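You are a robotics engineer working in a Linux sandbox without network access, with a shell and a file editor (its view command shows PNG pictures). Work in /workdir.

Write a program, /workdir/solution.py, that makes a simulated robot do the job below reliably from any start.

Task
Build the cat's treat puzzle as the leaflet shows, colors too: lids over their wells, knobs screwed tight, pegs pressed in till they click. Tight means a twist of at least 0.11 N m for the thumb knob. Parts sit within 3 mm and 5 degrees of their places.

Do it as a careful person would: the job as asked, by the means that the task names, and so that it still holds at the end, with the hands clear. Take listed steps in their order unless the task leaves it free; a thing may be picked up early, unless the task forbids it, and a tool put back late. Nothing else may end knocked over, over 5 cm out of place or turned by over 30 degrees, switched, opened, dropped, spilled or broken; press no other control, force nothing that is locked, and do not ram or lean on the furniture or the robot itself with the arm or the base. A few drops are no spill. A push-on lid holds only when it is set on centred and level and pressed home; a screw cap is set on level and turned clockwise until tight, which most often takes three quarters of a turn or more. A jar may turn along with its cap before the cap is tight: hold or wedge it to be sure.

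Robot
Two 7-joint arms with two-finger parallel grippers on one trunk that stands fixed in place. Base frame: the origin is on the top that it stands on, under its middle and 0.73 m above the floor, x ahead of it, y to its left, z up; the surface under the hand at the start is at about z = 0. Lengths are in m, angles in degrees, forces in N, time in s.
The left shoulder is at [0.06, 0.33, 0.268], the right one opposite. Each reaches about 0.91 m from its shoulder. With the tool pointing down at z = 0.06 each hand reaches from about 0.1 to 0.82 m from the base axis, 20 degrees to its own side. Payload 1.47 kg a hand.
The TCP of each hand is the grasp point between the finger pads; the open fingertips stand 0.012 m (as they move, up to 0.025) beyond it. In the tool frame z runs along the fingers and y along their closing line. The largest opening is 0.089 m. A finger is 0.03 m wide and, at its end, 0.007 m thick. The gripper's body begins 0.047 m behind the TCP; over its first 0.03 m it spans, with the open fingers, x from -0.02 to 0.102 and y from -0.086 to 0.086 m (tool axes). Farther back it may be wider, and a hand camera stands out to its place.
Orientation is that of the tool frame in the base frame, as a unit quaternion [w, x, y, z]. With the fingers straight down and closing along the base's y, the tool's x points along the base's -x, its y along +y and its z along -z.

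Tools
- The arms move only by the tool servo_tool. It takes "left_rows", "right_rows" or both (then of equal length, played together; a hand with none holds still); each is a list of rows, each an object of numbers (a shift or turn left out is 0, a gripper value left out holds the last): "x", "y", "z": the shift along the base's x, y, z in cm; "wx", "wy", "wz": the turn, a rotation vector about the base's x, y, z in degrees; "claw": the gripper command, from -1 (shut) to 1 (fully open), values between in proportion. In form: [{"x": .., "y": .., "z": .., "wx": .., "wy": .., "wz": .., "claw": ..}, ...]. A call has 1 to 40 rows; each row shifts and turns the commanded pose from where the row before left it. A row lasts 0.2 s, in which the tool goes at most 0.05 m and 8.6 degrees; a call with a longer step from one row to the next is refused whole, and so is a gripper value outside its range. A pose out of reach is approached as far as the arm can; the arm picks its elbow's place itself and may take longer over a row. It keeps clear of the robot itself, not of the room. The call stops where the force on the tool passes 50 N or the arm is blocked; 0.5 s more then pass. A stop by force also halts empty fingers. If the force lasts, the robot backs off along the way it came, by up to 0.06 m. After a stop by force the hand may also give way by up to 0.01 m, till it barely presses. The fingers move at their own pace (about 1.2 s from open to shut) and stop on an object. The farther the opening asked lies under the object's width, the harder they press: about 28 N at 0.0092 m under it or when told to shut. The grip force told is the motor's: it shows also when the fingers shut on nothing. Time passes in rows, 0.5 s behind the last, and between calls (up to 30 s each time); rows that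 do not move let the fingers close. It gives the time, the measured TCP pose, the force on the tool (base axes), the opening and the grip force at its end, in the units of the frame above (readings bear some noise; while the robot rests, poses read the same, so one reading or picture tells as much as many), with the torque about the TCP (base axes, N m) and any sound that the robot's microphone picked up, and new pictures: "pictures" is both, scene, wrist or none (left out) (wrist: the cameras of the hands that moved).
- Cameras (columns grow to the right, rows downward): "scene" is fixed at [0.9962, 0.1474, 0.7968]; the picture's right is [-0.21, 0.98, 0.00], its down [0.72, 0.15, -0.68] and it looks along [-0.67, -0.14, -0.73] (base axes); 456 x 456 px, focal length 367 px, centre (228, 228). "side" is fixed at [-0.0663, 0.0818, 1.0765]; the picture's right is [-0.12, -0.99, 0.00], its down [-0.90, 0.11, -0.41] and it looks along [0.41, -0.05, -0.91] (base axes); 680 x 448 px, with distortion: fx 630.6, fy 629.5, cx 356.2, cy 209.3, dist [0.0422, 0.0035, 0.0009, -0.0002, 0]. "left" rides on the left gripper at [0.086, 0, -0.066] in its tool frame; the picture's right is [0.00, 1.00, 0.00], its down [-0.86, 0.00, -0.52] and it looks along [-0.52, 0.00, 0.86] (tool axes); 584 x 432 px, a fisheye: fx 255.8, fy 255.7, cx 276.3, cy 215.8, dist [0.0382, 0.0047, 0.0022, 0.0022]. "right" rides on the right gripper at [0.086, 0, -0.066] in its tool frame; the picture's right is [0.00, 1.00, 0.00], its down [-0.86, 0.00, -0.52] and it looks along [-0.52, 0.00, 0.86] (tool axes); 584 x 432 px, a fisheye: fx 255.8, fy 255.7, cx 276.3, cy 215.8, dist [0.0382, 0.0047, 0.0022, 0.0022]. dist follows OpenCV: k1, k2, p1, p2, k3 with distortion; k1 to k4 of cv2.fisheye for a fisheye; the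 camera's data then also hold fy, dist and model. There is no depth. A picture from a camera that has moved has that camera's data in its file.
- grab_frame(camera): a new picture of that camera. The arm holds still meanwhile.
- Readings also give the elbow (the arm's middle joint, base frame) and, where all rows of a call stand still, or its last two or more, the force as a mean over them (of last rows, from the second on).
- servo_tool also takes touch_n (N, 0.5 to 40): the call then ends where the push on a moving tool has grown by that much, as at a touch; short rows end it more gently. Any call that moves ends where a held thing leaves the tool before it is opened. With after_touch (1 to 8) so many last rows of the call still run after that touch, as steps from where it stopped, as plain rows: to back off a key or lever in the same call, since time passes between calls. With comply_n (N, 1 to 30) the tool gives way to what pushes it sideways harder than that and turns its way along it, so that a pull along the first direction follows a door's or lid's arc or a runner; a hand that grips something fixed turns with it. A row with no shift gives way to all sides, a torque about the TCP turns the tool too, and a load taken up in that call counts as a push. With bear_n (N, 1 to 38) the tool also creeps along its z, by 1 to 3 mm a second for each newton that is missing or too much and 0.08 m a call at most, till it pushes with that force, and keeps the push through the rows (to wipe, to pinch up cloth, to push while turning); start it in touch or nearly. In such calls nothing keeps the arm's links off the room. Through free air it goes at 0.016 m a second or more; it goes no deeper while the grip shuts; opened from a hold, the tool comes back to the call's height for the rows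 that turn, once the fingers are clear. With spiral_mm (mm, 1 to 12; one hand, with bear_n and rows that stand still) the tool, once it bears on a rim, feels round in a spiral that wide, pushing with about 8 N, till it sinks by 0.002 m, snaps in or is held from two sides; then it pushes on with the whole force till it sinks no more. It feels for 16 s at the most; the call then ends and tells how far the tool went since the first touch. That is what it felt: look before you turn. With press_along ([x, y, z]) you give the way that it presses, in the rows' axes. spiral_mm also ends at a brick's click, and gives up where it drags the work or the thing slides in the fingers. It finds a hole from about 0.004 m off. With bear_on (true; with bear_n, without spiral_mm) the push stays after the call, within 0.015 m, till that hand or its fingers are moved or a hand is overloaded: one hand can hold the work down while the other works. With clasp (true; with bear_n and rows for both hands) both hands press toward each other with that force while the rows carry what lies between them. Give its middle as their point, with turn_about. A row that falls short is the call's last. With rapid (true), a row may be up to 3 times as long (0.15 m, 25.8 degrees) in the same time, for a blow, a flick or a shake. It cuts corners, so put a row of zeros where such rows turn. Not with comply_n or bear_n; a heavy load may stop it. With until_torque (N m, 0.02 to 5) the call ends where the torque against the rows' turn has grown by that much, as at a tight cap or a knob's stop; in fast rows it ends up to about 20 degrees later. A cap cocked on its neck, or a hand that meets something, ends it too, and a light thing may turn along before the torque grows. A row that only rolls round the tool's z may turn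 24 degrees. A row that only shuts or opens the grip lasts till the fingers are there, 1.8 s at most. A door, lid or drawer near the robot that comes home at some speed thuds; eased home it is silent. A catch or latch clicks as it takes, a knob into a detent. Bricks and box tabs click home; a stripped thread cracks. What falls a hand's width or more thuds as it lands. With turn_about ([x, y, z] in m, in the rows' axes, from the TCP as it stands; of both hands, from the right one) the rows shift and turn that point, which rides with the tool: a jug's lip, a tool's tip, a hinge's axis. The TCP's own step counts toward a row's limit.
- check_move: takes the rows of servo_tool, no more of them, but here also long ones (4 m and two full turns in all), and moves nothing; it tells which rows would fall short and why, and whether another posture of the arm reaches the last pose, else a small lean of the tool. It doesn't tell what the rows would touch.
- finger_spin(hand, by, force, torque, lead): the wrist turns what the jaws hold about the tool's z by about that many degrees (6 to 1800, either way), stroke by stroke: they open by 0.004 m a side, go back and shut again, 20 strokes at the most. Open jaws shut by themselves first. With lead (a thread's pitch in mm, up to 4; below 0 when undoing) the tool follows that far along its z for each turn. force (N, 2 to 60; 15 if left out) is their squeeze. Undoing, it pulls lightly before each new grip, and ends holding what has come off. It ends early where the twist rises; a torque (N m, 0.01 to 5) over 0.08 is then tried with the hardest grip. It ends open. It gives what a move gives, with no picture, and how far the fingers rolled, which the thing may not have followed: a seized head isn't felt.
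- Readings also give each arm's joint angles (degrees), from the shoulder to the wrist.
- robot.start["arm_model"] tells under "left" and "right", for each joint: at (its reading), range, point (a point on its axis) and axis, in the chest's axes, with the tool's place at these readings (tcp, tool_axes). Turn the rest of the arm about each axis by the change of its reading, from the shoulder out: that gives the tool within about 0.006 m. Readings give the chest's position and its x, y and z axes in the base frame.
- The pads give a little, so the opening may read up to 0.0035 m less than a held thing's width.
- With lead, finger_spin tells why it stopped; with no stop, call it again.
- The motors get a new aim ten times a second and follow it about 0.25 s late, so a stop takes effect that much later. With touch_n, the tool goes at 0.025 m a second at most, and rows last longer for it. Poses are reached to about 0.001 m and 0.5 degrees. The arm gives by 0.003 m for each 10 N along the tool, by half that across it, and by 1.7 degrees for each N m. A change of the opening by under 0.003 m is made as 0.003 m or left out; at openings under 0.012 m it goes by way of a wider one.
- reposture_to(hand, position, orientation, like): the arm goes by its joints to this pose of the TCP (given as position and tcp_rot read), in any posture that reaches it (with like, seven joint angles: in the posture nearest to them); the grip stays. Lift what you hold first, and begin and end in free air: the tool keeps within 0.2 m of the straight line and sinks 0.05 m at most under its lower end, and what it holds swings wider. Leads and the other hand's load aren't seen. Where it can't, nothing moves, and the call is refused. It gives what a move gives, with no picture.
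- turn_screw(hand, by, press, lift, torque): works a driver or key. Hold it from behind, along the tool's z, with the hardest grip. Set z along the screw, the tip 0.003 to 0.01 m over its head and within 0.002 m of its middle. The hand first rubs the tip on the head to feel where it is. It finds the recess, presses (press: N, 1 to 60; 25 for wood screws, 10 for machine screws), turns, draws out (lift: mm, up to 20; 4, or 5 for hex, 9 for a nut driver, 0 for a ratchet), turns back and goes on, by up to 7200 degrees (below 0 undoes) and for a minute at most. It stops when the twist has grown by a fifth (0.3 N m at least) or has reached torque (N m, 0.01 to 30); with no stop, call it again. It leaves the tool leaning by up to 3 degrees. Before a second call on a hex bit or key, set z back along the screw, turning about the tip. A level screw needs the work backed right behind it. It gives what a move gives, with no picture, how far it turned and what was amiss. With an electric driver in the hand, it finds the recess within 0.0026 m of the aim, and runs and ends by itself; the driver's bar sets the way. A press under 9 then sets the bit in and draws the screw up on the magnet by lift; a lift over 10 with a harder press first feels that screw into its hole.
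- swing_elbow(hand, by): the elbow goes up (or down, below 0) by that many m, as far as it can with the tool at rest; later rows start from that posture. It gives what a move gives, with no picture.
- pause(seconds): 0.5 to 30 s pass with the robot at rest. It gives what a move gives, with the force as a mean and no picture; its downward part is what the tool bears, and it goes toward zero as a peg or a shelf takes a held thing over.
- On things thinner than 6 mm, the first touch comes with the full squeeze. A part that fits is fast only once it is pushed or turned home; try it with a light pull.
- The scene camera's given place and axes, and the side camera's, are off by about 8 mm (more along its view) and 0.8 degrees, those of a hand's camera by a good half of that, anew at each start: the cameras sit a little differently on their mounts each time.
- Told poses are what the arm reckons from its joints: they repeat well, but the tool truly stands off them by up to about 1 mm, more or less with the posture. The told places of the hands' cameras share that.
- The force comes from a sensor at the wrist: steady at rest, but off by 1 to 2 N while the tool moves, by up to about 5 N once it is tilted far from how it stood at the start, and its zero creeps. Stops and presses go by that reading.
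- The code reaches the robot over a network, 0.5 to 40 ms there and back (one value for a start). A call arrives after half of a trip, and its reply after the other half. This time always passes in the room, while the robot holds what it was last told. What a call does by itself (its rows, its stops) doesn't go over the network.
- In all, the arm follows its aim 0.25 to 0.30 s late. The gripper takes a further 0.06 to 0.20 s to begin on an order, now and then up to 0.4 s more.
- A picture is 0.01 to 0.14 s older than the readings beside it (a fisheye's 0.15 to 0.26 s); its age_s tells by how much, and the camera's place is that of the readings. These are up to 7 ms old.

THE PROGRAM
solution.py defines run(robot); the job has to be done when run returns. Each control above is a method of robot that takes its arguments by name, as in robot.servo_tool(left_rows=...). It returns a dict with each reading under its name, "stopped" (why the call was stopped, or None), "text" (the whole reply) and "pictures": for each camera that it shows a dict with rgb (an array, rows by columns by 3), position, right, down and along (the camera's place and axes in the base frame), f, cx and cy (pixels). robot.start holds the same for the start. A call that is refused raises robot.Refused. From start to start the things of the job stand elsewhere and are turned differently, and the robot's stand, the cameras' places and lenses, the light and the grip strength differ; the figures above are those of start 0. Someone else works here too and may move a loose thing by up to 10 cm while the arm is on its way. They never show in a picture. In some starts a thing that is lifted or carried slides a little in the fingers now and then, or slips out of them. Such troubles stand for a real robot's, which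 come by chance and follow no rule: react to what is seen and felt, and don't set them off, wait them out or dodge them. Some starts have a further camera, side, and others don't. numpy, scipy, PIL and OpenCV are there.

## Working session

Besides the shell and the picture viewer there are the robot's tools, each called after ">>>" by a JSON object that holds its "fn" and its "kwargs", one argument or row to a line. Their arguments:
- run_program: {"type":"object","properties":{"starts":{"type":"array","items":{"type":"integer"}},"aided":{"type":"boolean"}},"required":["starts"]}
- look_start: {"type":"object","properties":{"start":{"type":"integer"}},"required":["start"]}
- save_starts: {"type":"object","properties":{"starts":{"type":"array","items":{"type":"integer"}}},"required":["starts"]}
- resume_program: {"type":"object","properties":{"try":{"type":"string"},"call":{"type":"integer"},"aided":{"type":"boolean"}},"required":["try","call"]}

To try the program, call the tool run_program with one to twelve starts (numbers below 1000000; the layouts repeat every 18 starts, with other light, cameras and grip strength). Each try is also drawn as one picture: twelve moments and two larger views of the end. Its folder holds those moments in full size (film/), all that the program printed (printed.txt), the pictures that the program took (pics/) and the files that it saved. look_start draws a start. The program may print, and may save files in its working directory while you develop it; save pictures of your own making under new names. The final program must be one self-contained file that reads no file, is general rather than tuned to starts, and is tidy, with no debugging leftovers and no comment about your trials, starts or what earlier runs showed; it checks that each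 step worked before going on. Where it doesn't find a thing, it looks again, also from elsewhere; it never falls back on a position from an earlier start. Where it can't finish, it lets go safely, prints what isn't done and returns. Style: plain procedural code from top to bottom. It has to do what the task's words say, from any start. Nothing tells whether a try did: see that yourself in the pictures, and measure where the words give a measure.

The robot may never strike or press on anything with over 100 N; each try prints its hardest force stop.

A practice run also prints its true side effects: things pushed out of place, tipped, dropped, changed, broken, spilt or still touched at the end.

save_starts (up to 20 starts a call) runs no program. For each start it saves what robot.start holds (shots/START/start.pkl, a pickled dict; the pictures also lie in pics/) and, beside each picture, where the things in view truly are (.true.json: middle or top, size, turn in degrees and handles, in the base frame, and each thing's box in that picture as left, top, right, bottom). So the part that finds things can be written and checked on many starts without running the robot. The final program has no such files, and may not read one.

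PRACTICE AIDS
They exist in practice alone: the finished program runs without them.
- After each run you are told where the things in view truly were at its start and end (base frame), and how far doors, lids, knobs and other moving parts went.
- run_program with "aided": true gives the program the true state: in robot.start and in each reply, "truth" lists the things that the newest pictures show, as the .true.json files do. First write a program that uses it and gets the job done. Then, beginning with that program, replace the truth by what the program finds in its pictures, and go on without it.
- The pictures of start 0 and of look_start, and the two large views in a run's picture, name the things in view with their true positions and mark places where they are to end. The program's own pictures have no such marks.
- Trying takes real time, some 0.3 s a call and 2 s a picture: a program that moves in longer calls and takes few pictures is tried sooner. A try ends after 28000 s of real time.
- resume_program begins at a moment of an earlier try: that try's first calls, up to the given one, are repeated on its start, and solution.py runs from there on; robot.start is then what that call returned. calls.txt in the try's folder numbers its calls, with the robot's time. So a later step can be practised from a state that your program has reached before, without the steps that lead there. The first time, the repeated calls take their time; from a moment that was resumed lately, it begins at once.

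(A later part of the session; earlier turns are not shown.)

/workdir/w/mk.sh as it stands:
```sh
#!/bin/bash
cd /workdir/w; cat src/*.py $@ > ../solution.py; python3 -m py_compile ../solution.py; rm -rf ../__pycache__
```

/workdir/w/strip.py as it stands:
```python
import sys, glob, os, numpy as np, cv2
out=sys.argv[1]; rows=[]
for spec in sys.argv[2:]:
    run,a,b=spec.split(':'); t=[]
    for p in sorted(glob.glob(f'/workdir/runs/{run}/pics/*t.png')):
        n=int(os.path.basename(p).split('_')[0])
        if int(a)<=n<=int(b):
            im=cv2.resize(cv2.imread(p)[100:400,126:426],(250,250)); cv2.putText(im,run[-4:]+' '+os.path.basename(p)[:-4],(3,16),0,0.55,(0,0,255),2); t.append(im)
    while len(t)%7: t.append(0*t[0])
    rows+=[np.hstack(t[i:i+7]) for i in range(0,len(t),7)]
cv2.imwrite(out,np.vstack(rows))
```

View /workdir/w/strip_a.png

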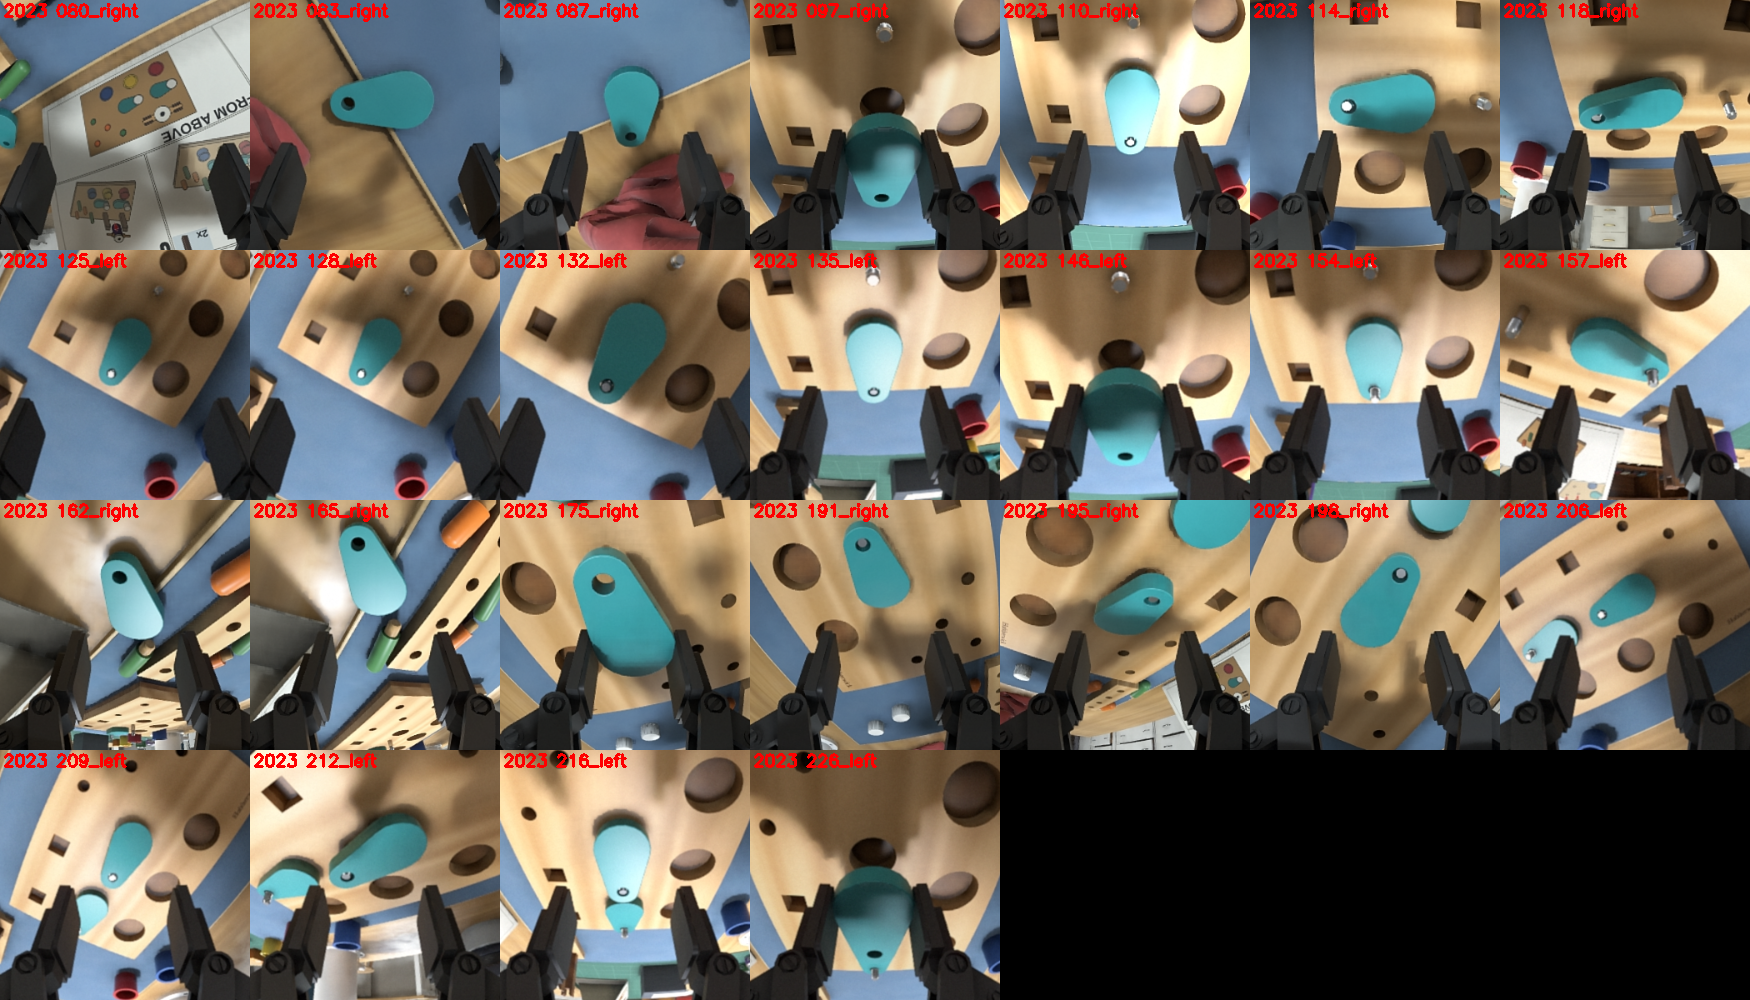

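```bash
cd /workdir/w && python3 strip.py strip_b.png 046_start2025:76:104 046_start2026:118:172 046_start2026:455:535 047_start2029:270:385
```

```text
(no output)
```

View /workdir/w/strip_b.png

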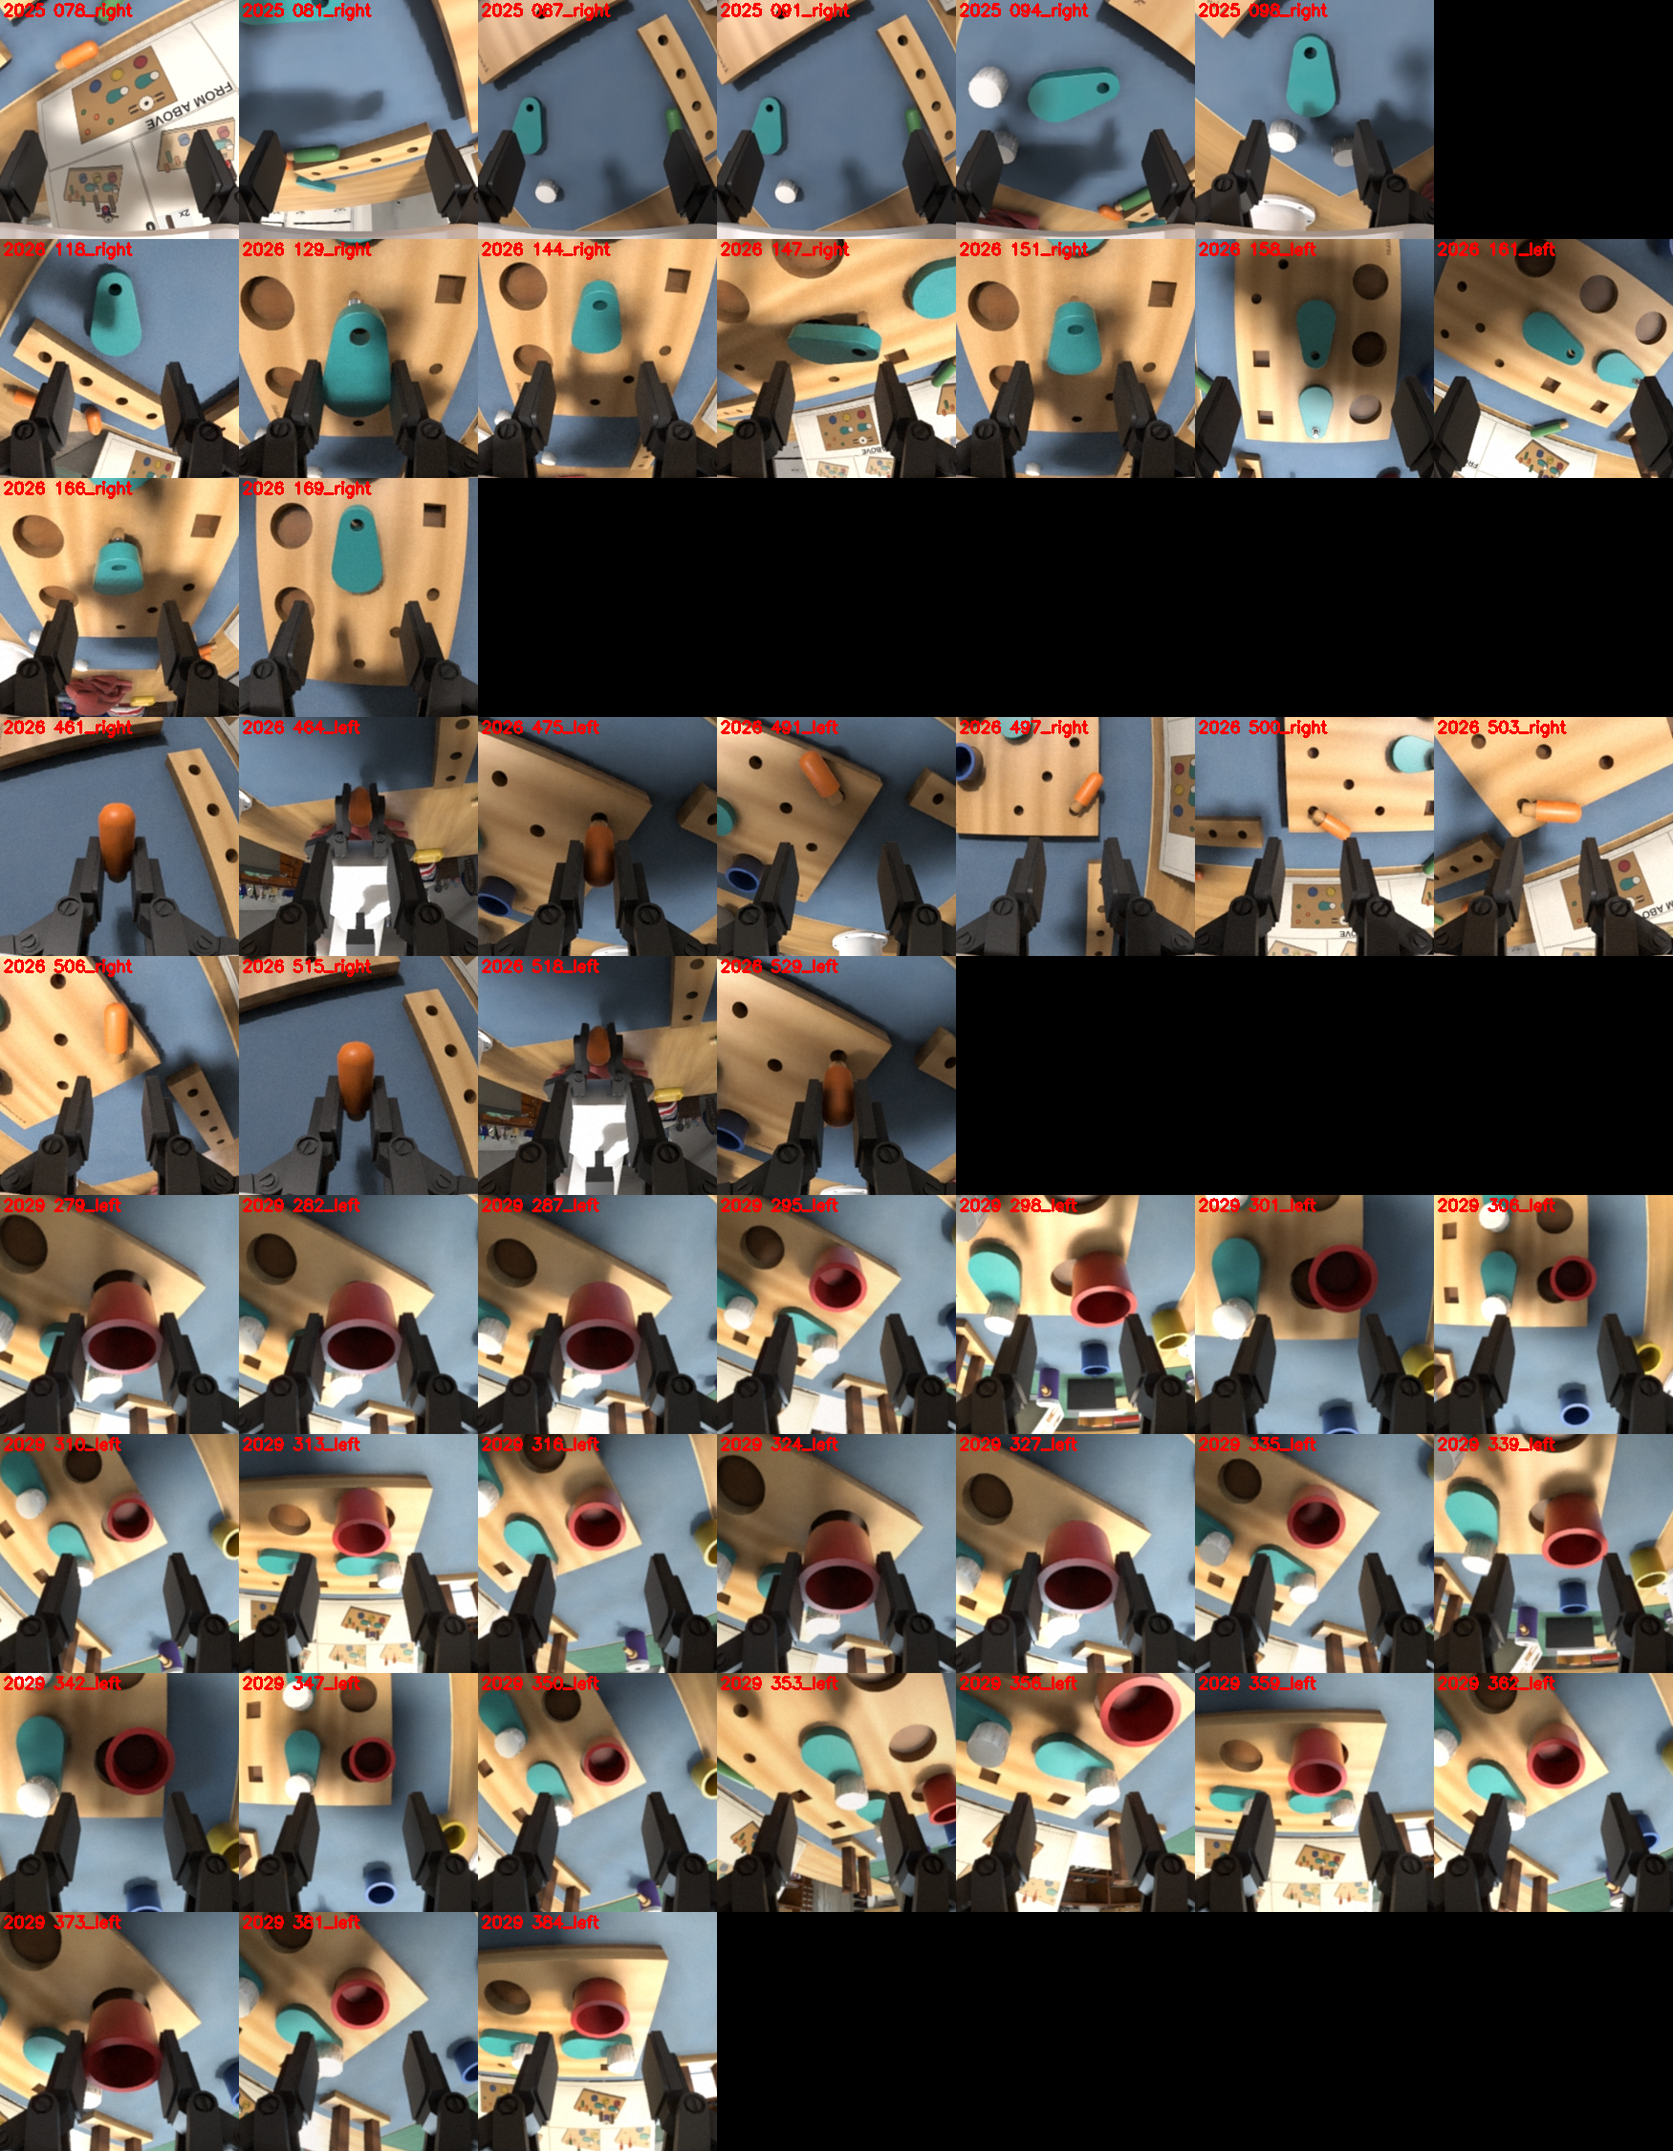

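```bash
cd /workdir/w && cp /workdir/solution.py final_v8.py && cat dev_log.py | head -190; cat lg.sh ev.sh
```

```text
# ---- development logging
import pickle,time,traceback,os,re
def tilt_of(a): return angle_between(a,UP)
np.set_printoptions(precision=4,suppress=True,linewidth=200)
LOG=open('log.txt','w');DEPTH=[0];NCALL=[0];VIEWS=[];TRUTH=[None]
def L(*a):
    LOG.write(f"{NCALL[0]:4d} {state['reading']['time']:6.1f} "+'  '*DEPTH[0]+' '.join(str(x) for x in a)+'\n');LOG.flush()
def brief(x):
    if isinstance(x,dict):
        if 'rgb' in x: return f"view{x.get('n')}"
        if 'use' in x: return f"<{x['use']} w{x['width']} c{x['cost']:.2f} room{x.get('room',0)*1000:.1f} op{x.get('opening',0):.3f}>"
        if 'engage' in x: return f"<step {x['kind']} {x['colour']} {x['seat'][0]}>"
        if 'kind' in x: return f"<{x['colour']} {x['kind']} {middle_of(x)} tilt{tilt_of(x['pose'][1][:,2]):.1f} yaw{heading(x['pose'][1][:,0]):.1f}>"
    if isinstance(x,tuple) and len(x)==2 and getattr(x[1],'shape',0)==(3,3): return f"[{x[0]} tilt{180-tilt_of(x[1][:,2]):.1f} yaw{heading(-x[1][:,0]):.1f}]"
    if isinstance(x,(list,tuple)): return '('+','.join(brief(y) for y in x)+')'
    return str(x)
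def logged(name,after=None):
    f=globals()[name]
    def g(*a,**k):
        t=time.process_time();L('>',name,brief(a));DEPTH[0]+=1
        try: r=f(*a,**k)
        finally: DEPTH[0]-=1
        L('<',name,brief(r),f'cpu{time.process_time()-t:.1f}',after(*a) if after else '');return r
    globals()[name]=g
def brieflog(name,after):
    f=globals()[name]
    def g(*a,**k):
        r=f(*a,**k);s=after(r,*a,**k)
        if s: L(name,s)
        return r
    globals()[name]=g
_command=command
def command(name,**a):
    r=_command(name,**a);NCALL[0]+=1
    h=a.get('hand') or ('left' if 'left_rows' in a else 'right')
    extra=[l for l in r['text'].split('\n') if not l.startswith(('left_','right_','time','chest','truth','stops so far')) and 'joints allow' not in l]
    if 'truth' in r: TRUTH[0]=r['truth']
    o={k:v for k,v in a.items() if 'rows' not in k}
    if name not in('grab_frame','pause','check_move'):
        J=reading(h,'joint angles');E=easy_joints(h,tool_pose(h));open('joints.txt','a').write(f"{NCALL[0]} {h} {J.round().tolist()} easy {E is not None and E.round().tolist()} elbow {reading(h,'elbow').round(2).tolist()} {brief(tool_pose(h))}\n")
    if name not in('grab_frame','pause','check_move') and (o or r['stopped'] or len(extra)>0):
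        L('*',name,h,o,tool_pose(h)[0],'F',reading(h,'contact_force'),'w',opening_of(h),' / '.join(extra)[:420].replace('the force on the tool changed by as much as was asked; the commanded pose now lies on the row\'s line, as far along as the tool got','TOUCH'))
    return r
_shoot=shoot
def shoot(hand):
    v=_shoot(hand);v['n']=len(VIEWS);VIEWS.append(0)
    d={k:x for k,x in v.items() if k!='rgb'};d['truth']=TRUTH[0];d['call']=NCALL[0];d['rgb']=cv2.imencode('.png',v['rgb'])[1]
    pickle.dump((d,{k:x for k,x in state.items() if k not in('robot','reading','faults','steps')}),open(f"view{v['n']}.pkl",'wb'));L('shoot',hand,v['n']);return v
def gripinfo(h,*a):
    p=state['held'].get(h)
    if p is None: return ''
    return f"grip {p['grip'][0]*1000} axis {p['grip'][1][:,2]} x {p['grip'][1][:,0]}"
for n in('build','pick','hand_over','put_down','set_in','line_up','lower_in','search','read_leaflet','survey','screw_tight','press_home','sits_right','find_base_again','lift'): logged(n)
brieflog('route',lambda r,h,g,o:f'TIGHT {h} {r[0]*1000:.1f} top {r[1][0][0][2]:.2f}' if r[0]<0.006 else '')
brieflog('doubt',lambda r,p:'DOUBT '+brief(p))
logged('close_on',gripinfo)
brieflog('measure_grip',lambda r,h,v:f"{r} {gripinfo(h)}")
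brieflog('measure_base',lambda r,v:f"{r} {state['base'][0]} {turn_between(np.eye(3),state['base'][1]).round(2)}")
brieflog('best_grasp',lambda r,h,p,*a,**k:f"{h} {brief(p)} {brief(r)} "+(brief(chained(p['pose'],r['pose'])) if r else ''))
brieflog('confirmed',lambda r,p,v:f"{r} {brief(p)}")
brieflog('travel',lambda r,h,g,*a:'' if r else f"SHORT {h} {brief(g)} {brief(tool_pose(h))} {reading(h,'joint angles')}")
brieflog('height_over',lambda r,h,g:f'{r*1000:.1f}')
logged('push')
_play=play
def play(h,rows,**o):
    r=_play(h,rows,**o)
    if sys._getframe(1).f_code.co_name=='push': L('p',tool_pose(h)[0],reading(h,'contact_force'))
    return r
_fitted=fitted
def fitted(part,views,*a,**k):
    r=_fitted(part,views,*a,**k);c=sys._getframe(1).f_code.co_name
    if c in('fitted_across','sits_right','confirmed') or c=='best_fit' and sys._getframe(2).f_code.co_name in('confirmed','sits_right'):
        L('fit',c,np.round(r['scores'],2),round(r['evidence']),'moved',((middle_of(r)-middle_of(part))*1000).round(1),turn_between(part['pose'][1],r['pose'][1]).round(1))
    return r
import sys
_fit_rims=fit_rims
def fit_rims(views,pose,rims,usable,*a):
    r=_fit_rims(views,pose,rims,usable,*a)
    L('rims',[len(e[0]) for e in r[1]],'of',[int((sampled(m,pixels_of(v,placed(r[0],rims[0])))>.99).sum()) for v,m in zip(views,usable)]);return r
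_forget=forget
def forget(p): L('FORGET',brief(p));_forget(p)
_take_stock=take_stock
def take_stock(views,fallen=False):
    before=list(state['parts']);_take_stock(views,fallen)
    for p in state['parts']:
        if not any(p is q for q in before): L('FOUND',brief(p),round(p['score'],2))
        if p.get('doubted'): L('DOUBTED',brief(p))
class _Sup:
    def __init__(s,*e): s.e=e
    def __enter__(s): pass
    def __exit__(s,t,v,tb):
        if t and issubclass(t,s.e): L('SUPPRESSED',''.join(traceback.format_exception(t,v,tb))[-700:]);return True
import types
contextlib=types.SimpleNamespace(suppress=_Sup)
NAMES={'treat cup':'cup','swivel lid':'lid','forked post':'post','tipping drum':'drum','tall peg':'tall peg','short peg':'short peg','thumb knob':'knob'}
HIGH={'lid':.040,'knob':.057,'cup':.039,'short peg':.047,'tall peg':.056,'post':.070,'drum':.096}
STEPS=[]
_steps_for=steps_for
def verdict():
    T=command('grab_frame',camera='scene').get('truth')
    if not T: return
    base=state['base'];bad=[]
    for s in STEPS:
        c=[t for t in T if NAMES.get(t['name'])==s['kind']]
        if not c: bad.append(s['kind']+' unseen');continue
        want=placed(chained(base,s['seat']),KINDS[s['kind']]['middle']);want[2]=HIGH[s['kind']]
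        t=min(c,key=lambda t:np.linalg.norm(want-t['centre']));e=(t['centre']-want)*1000
        dy=wrapped(t['yaw']-heading(base[1][:,0])-90,180) if s['kind'] in('lid','post','drum') else 0
        if np.abs(e[:2]).max()>2.5 or abs(e[2])>1.3 or t['tilt']>3.5 or abs(dy)>3.5: bad.append(f"{s['kind']} {e.round(1)} tilt{t['tilt']} dy{dy:.0f}")
    L('VERDICT','OK' if not bad and all(s['done'] for s in STEPS) else 'BAD',bad,[s['kind'] for s in STEPS if not s['done']])
START=int((re.findall(r'start(\d+)',os.getcwd()) or [0])[-1])
MODE=START//100 if 900<=START<1600 else 0
ONLY={10:('lid','knob'),11:('cup',),12:('post','drum'),13:('short peg','tall peg'),14:('lid','knob','cup'),15:None if START%2 else ('lid','knob')}.get(MODE)
RNG=np.random.default_rng(START);DROPPED=[]
def steps_for(*a):
    STEPS[:]=[s for s in _steps_for(*a) if ONLY is None or s['kind'] in ONLY];L('PLAN',a)
    if MODE==14: upset()
    return list(STEPS)
_go=go
def go(hand,goal,opening=None):
    p=state['held'].get(hand)
    key=(CURRENT[0],sys._getframe(2).f_code.co_name)
    if MODE and MODE<14 and p is not None and key[1]!='put_down' and DROPPED.count(key)<1 and (MODE!=9 or not any(k[0]==key[0] for k in DROPPED)):
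        DROPPED.append(key)
        if RNG.random()<((0.3 if 'peg' in p['kind'] else 0.6) if MODE==9 else 0.7 if 'peg' in p['kind'] or key[1]=='hand_over' else 1):
            rows=rows_through([tool_pose(hand),*route(hand,goal,opening)[1]],0.025,7.0);k=RNG.integers(len(rows))
            rows[k]['claw']=claw_for(p['width']+0.008);play(hand,rows[:k+3]);L('FORCED DROP',brief(follow(hand)));set_opening(hand,0);return 'dropped'
    r=_go(hand,goal,opening)
    if r=='no clear way': L('NO WAY',hand,brief(goal))
    return r
CURRENT=[None]
_build=build
def build(step): CURRENT[0]=id(step);return _build(step)
_grasps_of=grasps_of
def lay(part):
    s=KINDS[part['kind']]
    return [grasp_at(r,tip,s['width'],'tip',0,way) for way in ring(1.0,count=24) for r,tip in slanting_grasps(s,way,30)]
def stand_on_head(part):
    s=KINDS[part['kind']];d=unit(-part['pose'][1][2]*[1,1,0])
    return [grasp_at(ON_HEAD@r,ON_HEAD@tip+s['height']*UP,s['width'],'tip',0,UP) for r,tip in slanting_grasps(s,ON_HEAD@d,60)]
def force(part,step,gen):
    global grasps_of
    grasps_of=gen;c=choice_for(part,step);g=None
    if c: park(OTHER[c[1]]);g=pick(c[1],part,step,c[2])
    grasps_of=_grasps_of
    if g: put_down(c[1],step);L('LAID',brief(part))
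    return g
def upset():
    S={s['kind']:s for s in STEPS}
    for kind in('knob','cup'):
        n=0
        for p in [p for p in state['parts'] if p['kind']==kind]:
            if n<2 and force(p,S[kind],lay):
                if n==0: force(p,S[kind],stand_on_head)
                n+=1;state['lost at']=middle_of(p);forget(p);search()
_run=run
def run(robot):
    try: _run(robot);verdict()
    except Exception: L(traceback.format_exc());print(traceback.format_exc())
    L('CWD',os.getcwd(),'maxrss',__import__('resource').getrusage(0).ru_maxrss//1024)
for n in('make_room','close_lid','push_lid'): logged(n)
brieflog('swing_of',lambda r,l,v:f"{r}")
_close_lids=close_lids
def close_lids():
    if MODE==15 and all(s['done'] for s in STEPS):
        for p in [p for p in state['parts'] if p['kind']=='lid']:
            h='left' if middle_of(p)[1]>0 else 'right';park(OTHER[h]);push_lid(h,p,RNG.choice([-1,1])*RNG.uniform(6,20 if START%2 else 40));set_base(state['base'])
    return _close_lids()
for n in('sweep_out',): logged(n)
brieflog('push_along',lambda r,h,p,s:f"{r} {brief(p)}")
brieflog('plan_colours',lambda r,v,l:f"{None if r is None else r.round(2).tolist()}")
brieflog('fit_mount',lambda r,h,s:f"{h} {[len(e[0]) for _,e in s]} {r[1]:.3f} {state['mount'][h]*1000}")
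#!/bin/bash
# lg.sh run from to
sed -n "$2,$3p" ../runs/$1/log.txt | grep -v -E '\{\} .*w [0-9.]+ stops so far: [0-9]+, the hardest at [0-9]+ N$' | sed -E 's/stops so far: [0-9]+, the hardest at [0-9]+ N( \/ )?//; s/ +/ /g' | cut -c1-${4:-230}
#!/bin/bash
# notable events
for r in "$@"; do echo "== $r"; grep -n -E "VERDICT|SUPPRESSED|TIGHT|NO WAY|LAID|FORCED|DOUBT |> build|> put_down|> make_room|> sweep_out|> push_lid|out of reach|> search|FORGET|DOUBTED|SHORT|False|< pick None|< line_up None|find_base_again|spiral|heard: [^s]|left the tool|passed its limit|blocked|Traceback|Error" ../runs/$r/log.txt | sed -E "s/stops so far: [0-9]+, the hardest at [0-9]+ N( \/ )?//; s/ +/ /g; s/, 'press_along': \[0, 0, -1\]//; s/\* servo_tool//; s/cpu[0-9.]+//" | awk '/> build/{b=$0;next}{if(b)print substr(b,1,60);b="";print "   " substr($0,1,150)}'; done
```

```bash
cd /workdir/w && ./mk.sh dev_log.py && tail -2 /workdir/solution.py | cut -c1-80
```

```text
brieflog('plan_colours',lambda r,v,l:f"{None if r is None else r.round(2).tolist
brieflog('fit_mount',lambda r,h,s:f"{h} {[len(e[0]) for _,e in s]} {r[1]:.3f} {s
```

>>> {"fn": "run_program", "kwargs": {
  "starts": [2029,2026,2023],
  "aided": true
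}}

```text
start 2029: the program ran to its end; ended at 1561 s after 815 calls; force stops 0; side effects: none; picture: runs/048_start2029/film.png
truly, at the start (base frame, m): treat cup middle [0.228, 0.074, 0.028], turned 175.0 degrees; treat cup middle [0.186, 0.244, 0.028], turned 21.0 degrees; treat cup middle [0.275, 0.327, 0.028], turned 83.0 degrees; swivel lid middle [0.341, -0.196, 0.015], turned -84.0 degrees; swivel lid middle [0.375, -0.289, 0.015], turned -90.0 degrees; forked post middle [0.475, 0.35, 0.059], turned -90.0 degrees; forked post middle [0.475, 0.28, 0.059], turned -90.0 degrees; tipping drum middle [0.357, 0.429, 0.045], turned 93.0 degrees; tall peg middle [0.486, 0.03, 0.018], turned -161.0 degrees; short peg middle [0.375, -0.362, 0.014], turned -33.0 degrees; short peg middle [0.534, -0.344, 0.018], turned -115.0 degrees; tall peg middle [0.426, -0.366, 0.009], turned 74.0 degrees; thumb knob middle [0.249, -0.213, 0.019], turned 6.0 degrees; thumb knob middle [0.26, -0.331, 0.019], turned 142.0 degrees; puzzle base middle [0.365, 0.05, 0.033], turned -90.0 degrees; treat puzzle leaflet middle [0.657, 0.05, 0.133], turned -90.0 degrees
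truly, at the end (base frame, m): treat cup middle [0.304, 0.151, 0.039], turned 138.0 degrees; treat cup middle [0.305, 0.07, 0.039], turned 46.0 degrees; treat cup middle [0.305, -0.01, 0.039], turned -42.0 degrees; swivel lid middle [0.369, 0.148, 0.04], turned -91.0 degrees; swivel lid middle [0.368, 0.051, 0.04], turned -91.0 degrees; forked post middle [0.435, 0.081, 0.07], turned -90.0 degrees; forked post middle [0.435, 0.162, 0.07], turned -90.0 degrees; tipping drum middle [0.435, 0.122, 0.096], turned 90.0 degrees; tall peg middle [0.438, 0.01, 0.056], turned -94.0 degrees; short peg middle [0.406, -0.03, 0.047], turned 166.0 degrees; short peg middle [0.437, -0.07, 0.047], turned -164.0 degrees; tall peg middle [0.37, -0.07, 0.056], turned -144.0 degrees; thumb knob middle [0.369, 0.172, 0.057], turned 63.0 degrees; thumb knob middle [0.368, 0.075, 0.057], turned 155.0 degrees; red shorts middle [0.303, -0.529, 0.034], its own corners (two of the hem, then the upper outer ends) [[0.258, -0.519, 0.001], [0.267, -0.648, 0.001], [0.371, -0.648, 0.005], [0.397, -0.499, 0.002]], the middle of its top edge [0.324, -0.605, 0.001], 18% lying open; address label middle [0.24, 0.56, 0.077], turned -90.0 degrees

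start 2026: the program ran to its end; ended at 1370 s after 691 calls; force stops 0; side effects: none; picture: runs/048_start2026/film.png
truly, at the start (base frame, m): treat cup middle [0.189, 0.264, 0.028], turned 174.0 degrees; treat cup middle [0.236, 0.399, 0.028], turned -20.0 degrees; treat cup middle [0.15, 0.071, 0.028], turned -23.0 degrees; swivel lid middle [0.315, -0.242, 0.015], turned 162.0 degrees; swivel lid middle [0.357, -0.325, 0.015], turned 41.0 degrees; forked post middle [0.425, 0.3, 0.059], turned -90.0 degrees; forked post middle [0.425, 0.23, 0.059], turned -90.0 degrees; tipping drum middle [0.347, 0.301, 0.045], turned -90.0 degrees; tall peg middle [0.473, 0.078, 0.018], turned 47.0 degrees; short peg middle [0.521, -0.336, 0.009], turned 14.0 degrees; short peg middle [0.486, -0.253, 0.018], turned 129.0 degrees; tall peg middle [0.517, -0.464, 0.009], turned -72.0 degrees; thumb knob middle [0.179, -0.199, 0.019], turned -164.0 degrees; thumb knob middle [0.235, -0.335, 0.019], turned 149.0 degrees; puzzle base middle [0.315, 0.0, 0.033], turned -90.0 degrees; blue project board middle [0.31, 0.0, 0.013], turned -90.0 degrees
truly, at the end (base frame, m): treat cup middle [0.254, 0.1, 0.039], turned 134.0 degrees; treat cup middle [0.253, 0.021, 0.039], turned -47.0 degrees; treat cup middle [0.254, -0.06, 0.039], turned -51.0 degrees; swivel lid middle [0.317, 0.098, 0.04], turned -91.0 degrees; swivel lid middle [0.317, 0.001, 0.04], turned -91.0 degrees; forked post middle [0.383, 0.032, 0.07], turned -90.0 degrees; forked post middle [0.383, 0.112, 0.07], turned -90.0 degrees; tipping drum middle [0.384, 0.073, 0.096], turned -90.0 degrees; tall peg middle [0.387, -0.04, 0.056], turned 158.0 degrees; short peg middle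 [0.355, -0.08, 0.047], turned -21.0 degrees; short peg middle [0.387, -0.12, 0.047], turned -84.0 degrees; tall peg middle [0.32, -0.12, 0.056], turned -47.0 degrees; thumb knob middle [0.317, 0.122, 0.057], turned -108.0 degrees; thumb knob middle [0.317, 0.025, 0.057], turned -140.0 degrees; address label middle [0.19, 0.51, 0.077], turned -90.0 degrees; label feeder middle [0.216, 0.51, 0.04], turned -90.0 degrees

start 2023: the program ran to its end; ended at 1468 s after 735 calls; force stops 0; side effects: none; picture: runs/048_start2023/film.png
truly, at the start (base frame, m): treat cup middle [0.233, 0.282, 0.028], turned -48.0 degrees; treat cup middle [0.186, 0.421, 0.028], turned -61.0 degrees; treat cup middle [0.202, 0.197, 0.028], turned -127.0 degrees; swivel lid middle [0.556, -0.229, 0.013], turned 137.0 degrees; swivel lid middle [0.34, -0.342, 0.015], turned 63.0 degrees; forked post middle [0.475, 0.35, 0.059], turned -90.0 degrees; forked post middle [0.475, 0.28, 0.059], turned -90.0 degrees; tipping drum middle [0.505, 0.435, 0.045], turned -84.0 degrees; tall peg middle [0.509, -0.16, 0.018], turned -171.0 degrees; short peg middle [0.432, -0.195, 0.018], turned 166.0 degrees; short peg middle [0.511, -0.297, 0.018], turned 166.0 degrees; tall peg middle [0.435, -0.256, 0.018], turned -164.0 degrees; thumb knob middle [0.314, -0.207, 0.019], turned 116.0 degrees; thumb knob middle [0.256, -0.247, 0.019], turned -56.0 degrees; puzzle base middle [0.365, 0.05, 0.033], turned -90.0 degrees; blue project board middle [0.36, 0.05, 0.013], turned -90.0 degrees
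truly, at the end (base frame, m): treat cup middle [0.303, 0.149, 0.039], turned -52.0 degrees; treat cup middle [0.302, 0.07, 0.039], turned -50.0 degrees; treat cup middle [0.302, -0.011, 0.039], turned -117.0 degrees; swivel lid middle [0.367, 0.051, 0.04], turned -90.0 degrees; swivel lid middle [0.367, 0.148, 0.04], turned -90.0 degrees; forked post middle [0.433, 0.082, 0.07], turned -90.0 degrees; forked post middle [0.433, 0.162, 0.07], turned -90.0 degrees; tipping drum middle [0.433, 0.122, 0.096], turned -90.0 degrees; tall peg middle [0.369, -0.07, 0.056], turned -120.0 degrees; short peg middle [0.405, -0.03, 0.047], turned -156.0 degrees; short peg middle [0.437, -0.07, 0.047], turned -105.0 degrees; tall peg middle [0.437, 0.01, 0.056], turned -172.0 degrees; thumb knob middle [0.367, 0.172, 0.057], turned 159.0 degrees; thumb knob middle [0.367, 0.075, 0.057], turned -34.0 degrees; red shorts middle [0.303, -0.529, 0.034], its own corners (two of the hem, then the upper outer ends) [[0.258, -0.519, 0.001], [0.267, -0.648, 0.001], [0.371, -0.648, 0.005], [0.397, -0.499, 0.002]], the middle of its top edge [0.324, -0.605, 0.001], 18% lying open; address label middle [0.24, 0.56, 0.077], turned -90.0 degrees
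```

```bash
cd /workdir/w && ./mk.sh && cmp /workdir/solution.py final_v8.py && cmp /workdir/solution.py /workdir/runs/047_start2033/solution.py && echo "clean build restored"; ./ev.sh 048_start2029 048_start2026 048_start2023
```

```text
clean build restored
== 048_start2029
146: 113 191.6 > build (<step knob white [0.002 0.122 0.013]
   168: 123 213.8 > put_down (right,<step knob white [0.002 0.122 0.013]>)
231: 156 410.8 > build (<step knob white [0.002 0.025 0.013]
   249: 170 436.1 < close_on False  
   250: 170 436.1 < pick None  
   257: 173 440.9 doubt DOUBT <white knob [ 0.2599 -0.3309 0.0186] tilt2.1 yaw15.8>
   258: 173 440.9 confirmed False <white knob [ 0.2599 -0.3309 0.0186] tilt2.1 yaw15.8>
   259: 173 440.9 < pick None  
   260: 173 440.9 > search ()
   263: 181 452.8 DOUBTED <white knob [ 0.2599 -0.3309 0.0186] tilt2.1 yaw15.8>
   267: 188 462.4 DOUBTED <white knob [ 0.2599 -0.3309 0.0186] tilt2.1 yaw15.8>
   271: 195 476.8 FORGET <white knob [ 0.2599 -0.3309 0.0186] tilt2.1 yaw15.8>
339: 233 679.0 > build (<step cup red [-0.062 0.1 -0.014]>)
   403: 272 733.8 < sits_right False  
   404: 272 733.8 doubt DOUBT <red cup [0.3045 0.1505 0.0393] tilt0.1 yaw29.8>
   405: 272 733.8 < set_in False  
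   406: 272 733.8 > search ()
   409: 280 743.5 FORGET <red cup [0.3045 0.1505 0.0393] tilt0.1 yaw29.8>
   476: 316 790.8 < sits_right False  
   477: 316 790.8 doubt DOUBT <red cup [0.3045 0.1506 0.0392] tilt0.1 yaw29.8>
   478: 316 790.8 < set_in False  
   479: 316 790.8 > search ()
   482: 324 800.4 FORGET <red cup [0.3045 0.1506 0.0392] tilt0.1 yaw29.8>
   561: 368 854.7 < sits_right False  
   562: 368 854.7 doubt DOUBT <red cup [0.3046 0.1505 0.0392] tilt0.0 yaw-0.3>
   563: 368 854.7 < set_in False  
   564: 368 854.7 > search ()
   567: 376 864.2 FORGET <red cup [0.3046 0.1505 0.0392] tilt0.0 yaw-0.3>
619: 402 899.6 > build (<step cup yellow [-0.062 0.02 -0.014
   640: 414 925.7 > put_down (left,<step cup yellow [-0.062 0.02 -0.014]>)
696: 443 973.4 > build (<step cup blue [-0.062 -0.06 -0.014]
   718: 456 996.3 > put_down (left,<step cup blue [-0.062 -0.06 -0.014]>)
842: 535 1119.8 > build (<step short peg orange [ 0.04 -0.08
   863: 546 1142.6 > put_down (right,<step short peg orange [ 0.04 -0.08 -0.012]>)
937: 597 1220.8 > build (<step tall peg green [ 0.072 -0.04 
   959: 608 1251.3 > put_down (right,<step tall peg green [ 0.072 -0.04 -0.012]>)
1042: 668 1345.1 > build (<step tall peg green [ 0.005 -0.12
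   1060: 682 1368.8 < close_on False  
   1061: 682 1368.8 < pick None  
1232: 783 1511.8 > build (<step drum white [0.068 0.072 0.02
   1313: 815 1560.7 VERDICT OK [] []
== 048_start2026
56: 64 123.4 > build (<step lid teal [0.002 0.082 0. ]>)
   63: 67 127.6 doubt DOUBT <teal lid [ 0.3566 -0.3256 0.0145] tilt0.4 yaw-138.8>
   64: 67 127.6 confirmed False <teal lid [ 0.3566 -0.3256 0.0145] tilt0.4 yaw-138.8>
   65: 67 127.6 < pick None  
   66: 67 127.6 > search ()
   69: 75 137.4 FORGET <teal lid [ 0.3566 -0.3256 0.0145] tilt0.4 yaw-138.8>
   124: 108 188.6 < sits_right False  
   125: 108 188.6 doubt DOUBT <teal lid [0.3173 0.0976 0.0401] tilt0.1 yaw89.9>
   126: 108 188.6 < set_in False  
   127: 108 188.6 > search ()
   131: 118 203.8 FORGET <teal lid [0.3173 0.0976 0.0401] tilt0.1 yaw89.9>
226: 172 283.2 > build (<step knob white [0.002 0.122 0.013]
   249: 185 310.9 > put_down (right,<step knob white [0.002 0.122 0.013]>)
312: 216 506.3 > build (<step knob white [0.002 0.025 0.013]
   333: 228 529.5 > put_down (right,<step knob white [0.002 0.025 0.013]>)
395: 262 732.3 > build (<step cup red [-0.062 0.1 -0.014]>)
   416: 275 756.6 > put_down (left,<step cup red [-0.062 0.1 -0.014]>)
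472: 303 802.2 > build (<step cup yellow [-0.062 0.02 -0.014
   493: 315 821.5 > put_down (left,<step cup yellow [-0.062 0.02 -0.014]>)
597: 368 915.1 > build (<step short peg orange [ 0.072 -0.12
   620: 382 942.7  right {} [ 0.469 -0.2531 0.0762] F [0. 0.3 0.9] w 0.0 stopped in row 7 (right hand): the held thing left the tool; the commanded pose 
   621: 382 942.7 travel SHORT right [[ 0.324 -0.3016 0.0785] tilt55.1 yaw-104.5] [[ 0.469 -0.2531 0.0762] tilt8.7 yaw74.5] [ 8.4 2.9 0.3 143.5 14.8 29.6
   622: 382 942.7 FORGET <orange short peg [ 0.4665 -0.2632 0.0565] tilt98.9 yaw-15.4>
   623: 382 942.7 < hand_over False  
   624: 382 942.7 > search ()
1035: 660 1324.3 > build (<step drum white [0.068 0.072 0.02
   1116: 691 1370.4 VERDICT OK [] []
== 048_start2023
102: 86 158.0 > build (<step lid teal [ 0.002 -0.015 0. ]>)
   108: 89 165.4 doubt DOUBT <teal lid [ 0.5552 -0.2299 0.0129] tilt15.1 yaw-42.0>
   109: 89 165.4 confirmed False <teal lid [ 0.5552 -0.2299 0.0129] tilt15.1 yaw-42.0>
   110: 89 165.4 < pick None  
   111: 89 165.4 > search ()
   114: 97 174.7 FORGET <teal lid [ 0.5552 -0.2299 0.0129] tilt15.1 yaw-42.0>
   135: 107 192.0 > put_down (right,<step lid teal [ 0.002 -0.015 0. ]>)
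258: 177 444.6 > build (<step knob white [0.002 0.025 0.013]
   279: 189 467.4 > put_down (right,<step knob white [0.002 0.025 0.013]>)
341: 221 670.5 > build (<step cup red [-0.062 0.1 -0.014]>)
   363: 235 698.1 > put_down (left,<step cup red [-0.062 0.1 -0.014]>)
419: 265 741.9 > build (<step cup yellow [-0.062 0.02 -0.014
   440: 277 764.5 > put_down (left,<step cup yellow [-0.062 0.02 -0.014]>)
496: 307 809.2 > build (<step cup blue [-0.062 -0.06 -0.014]
   517: 319 831.8 > put_down (left,<step cup blue [-0.062 -0.06 -0.014]>)
573: 347 875.9 > build (<step short peg orange [ 0.072 -0.12
   595: 358 902.0 > put_down (right,<step short peg orange [ 0.072 -0.12 -0.012]>)
677: 414 984.7 > build (<step short peg orange [ 0.04 -0.08 
   679: 414 984.7 > make_room (<step short peg orange [ 0.04 -0.08 -0.012]>)
   701: 429 1021.5 > put_down (right,<step tall peg green [ 0.072 -0.04 -0.012]>)
853: 532 1175.3 > build (<step tall peg green [ 0.005 -0.12 
   874: 545 1208.4 > put_down (right,<step tall peg green [ 0.005 -0.12 -0.012]>)
1052: 654 1360.7 > build (<step drum white [0.068 0.072 0.02
   1140: 690 1409.1 < sits_right False  
   1141: 690 1409.1 doubt DOUBT <white drum [0.4334 0.1215 0.094 ] tilt0.6 yaw89.8>
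   1142: 690 1409.1 < set_in False  
   1143: 690 1409.1 > search ()
   1146: 698 1417.5 FORGET <white drum [0.4334 0.1215 0.094 ] tilt0.6 yaw89.8>
   1232: 735 1468.4 VERDICT OK [] []
```

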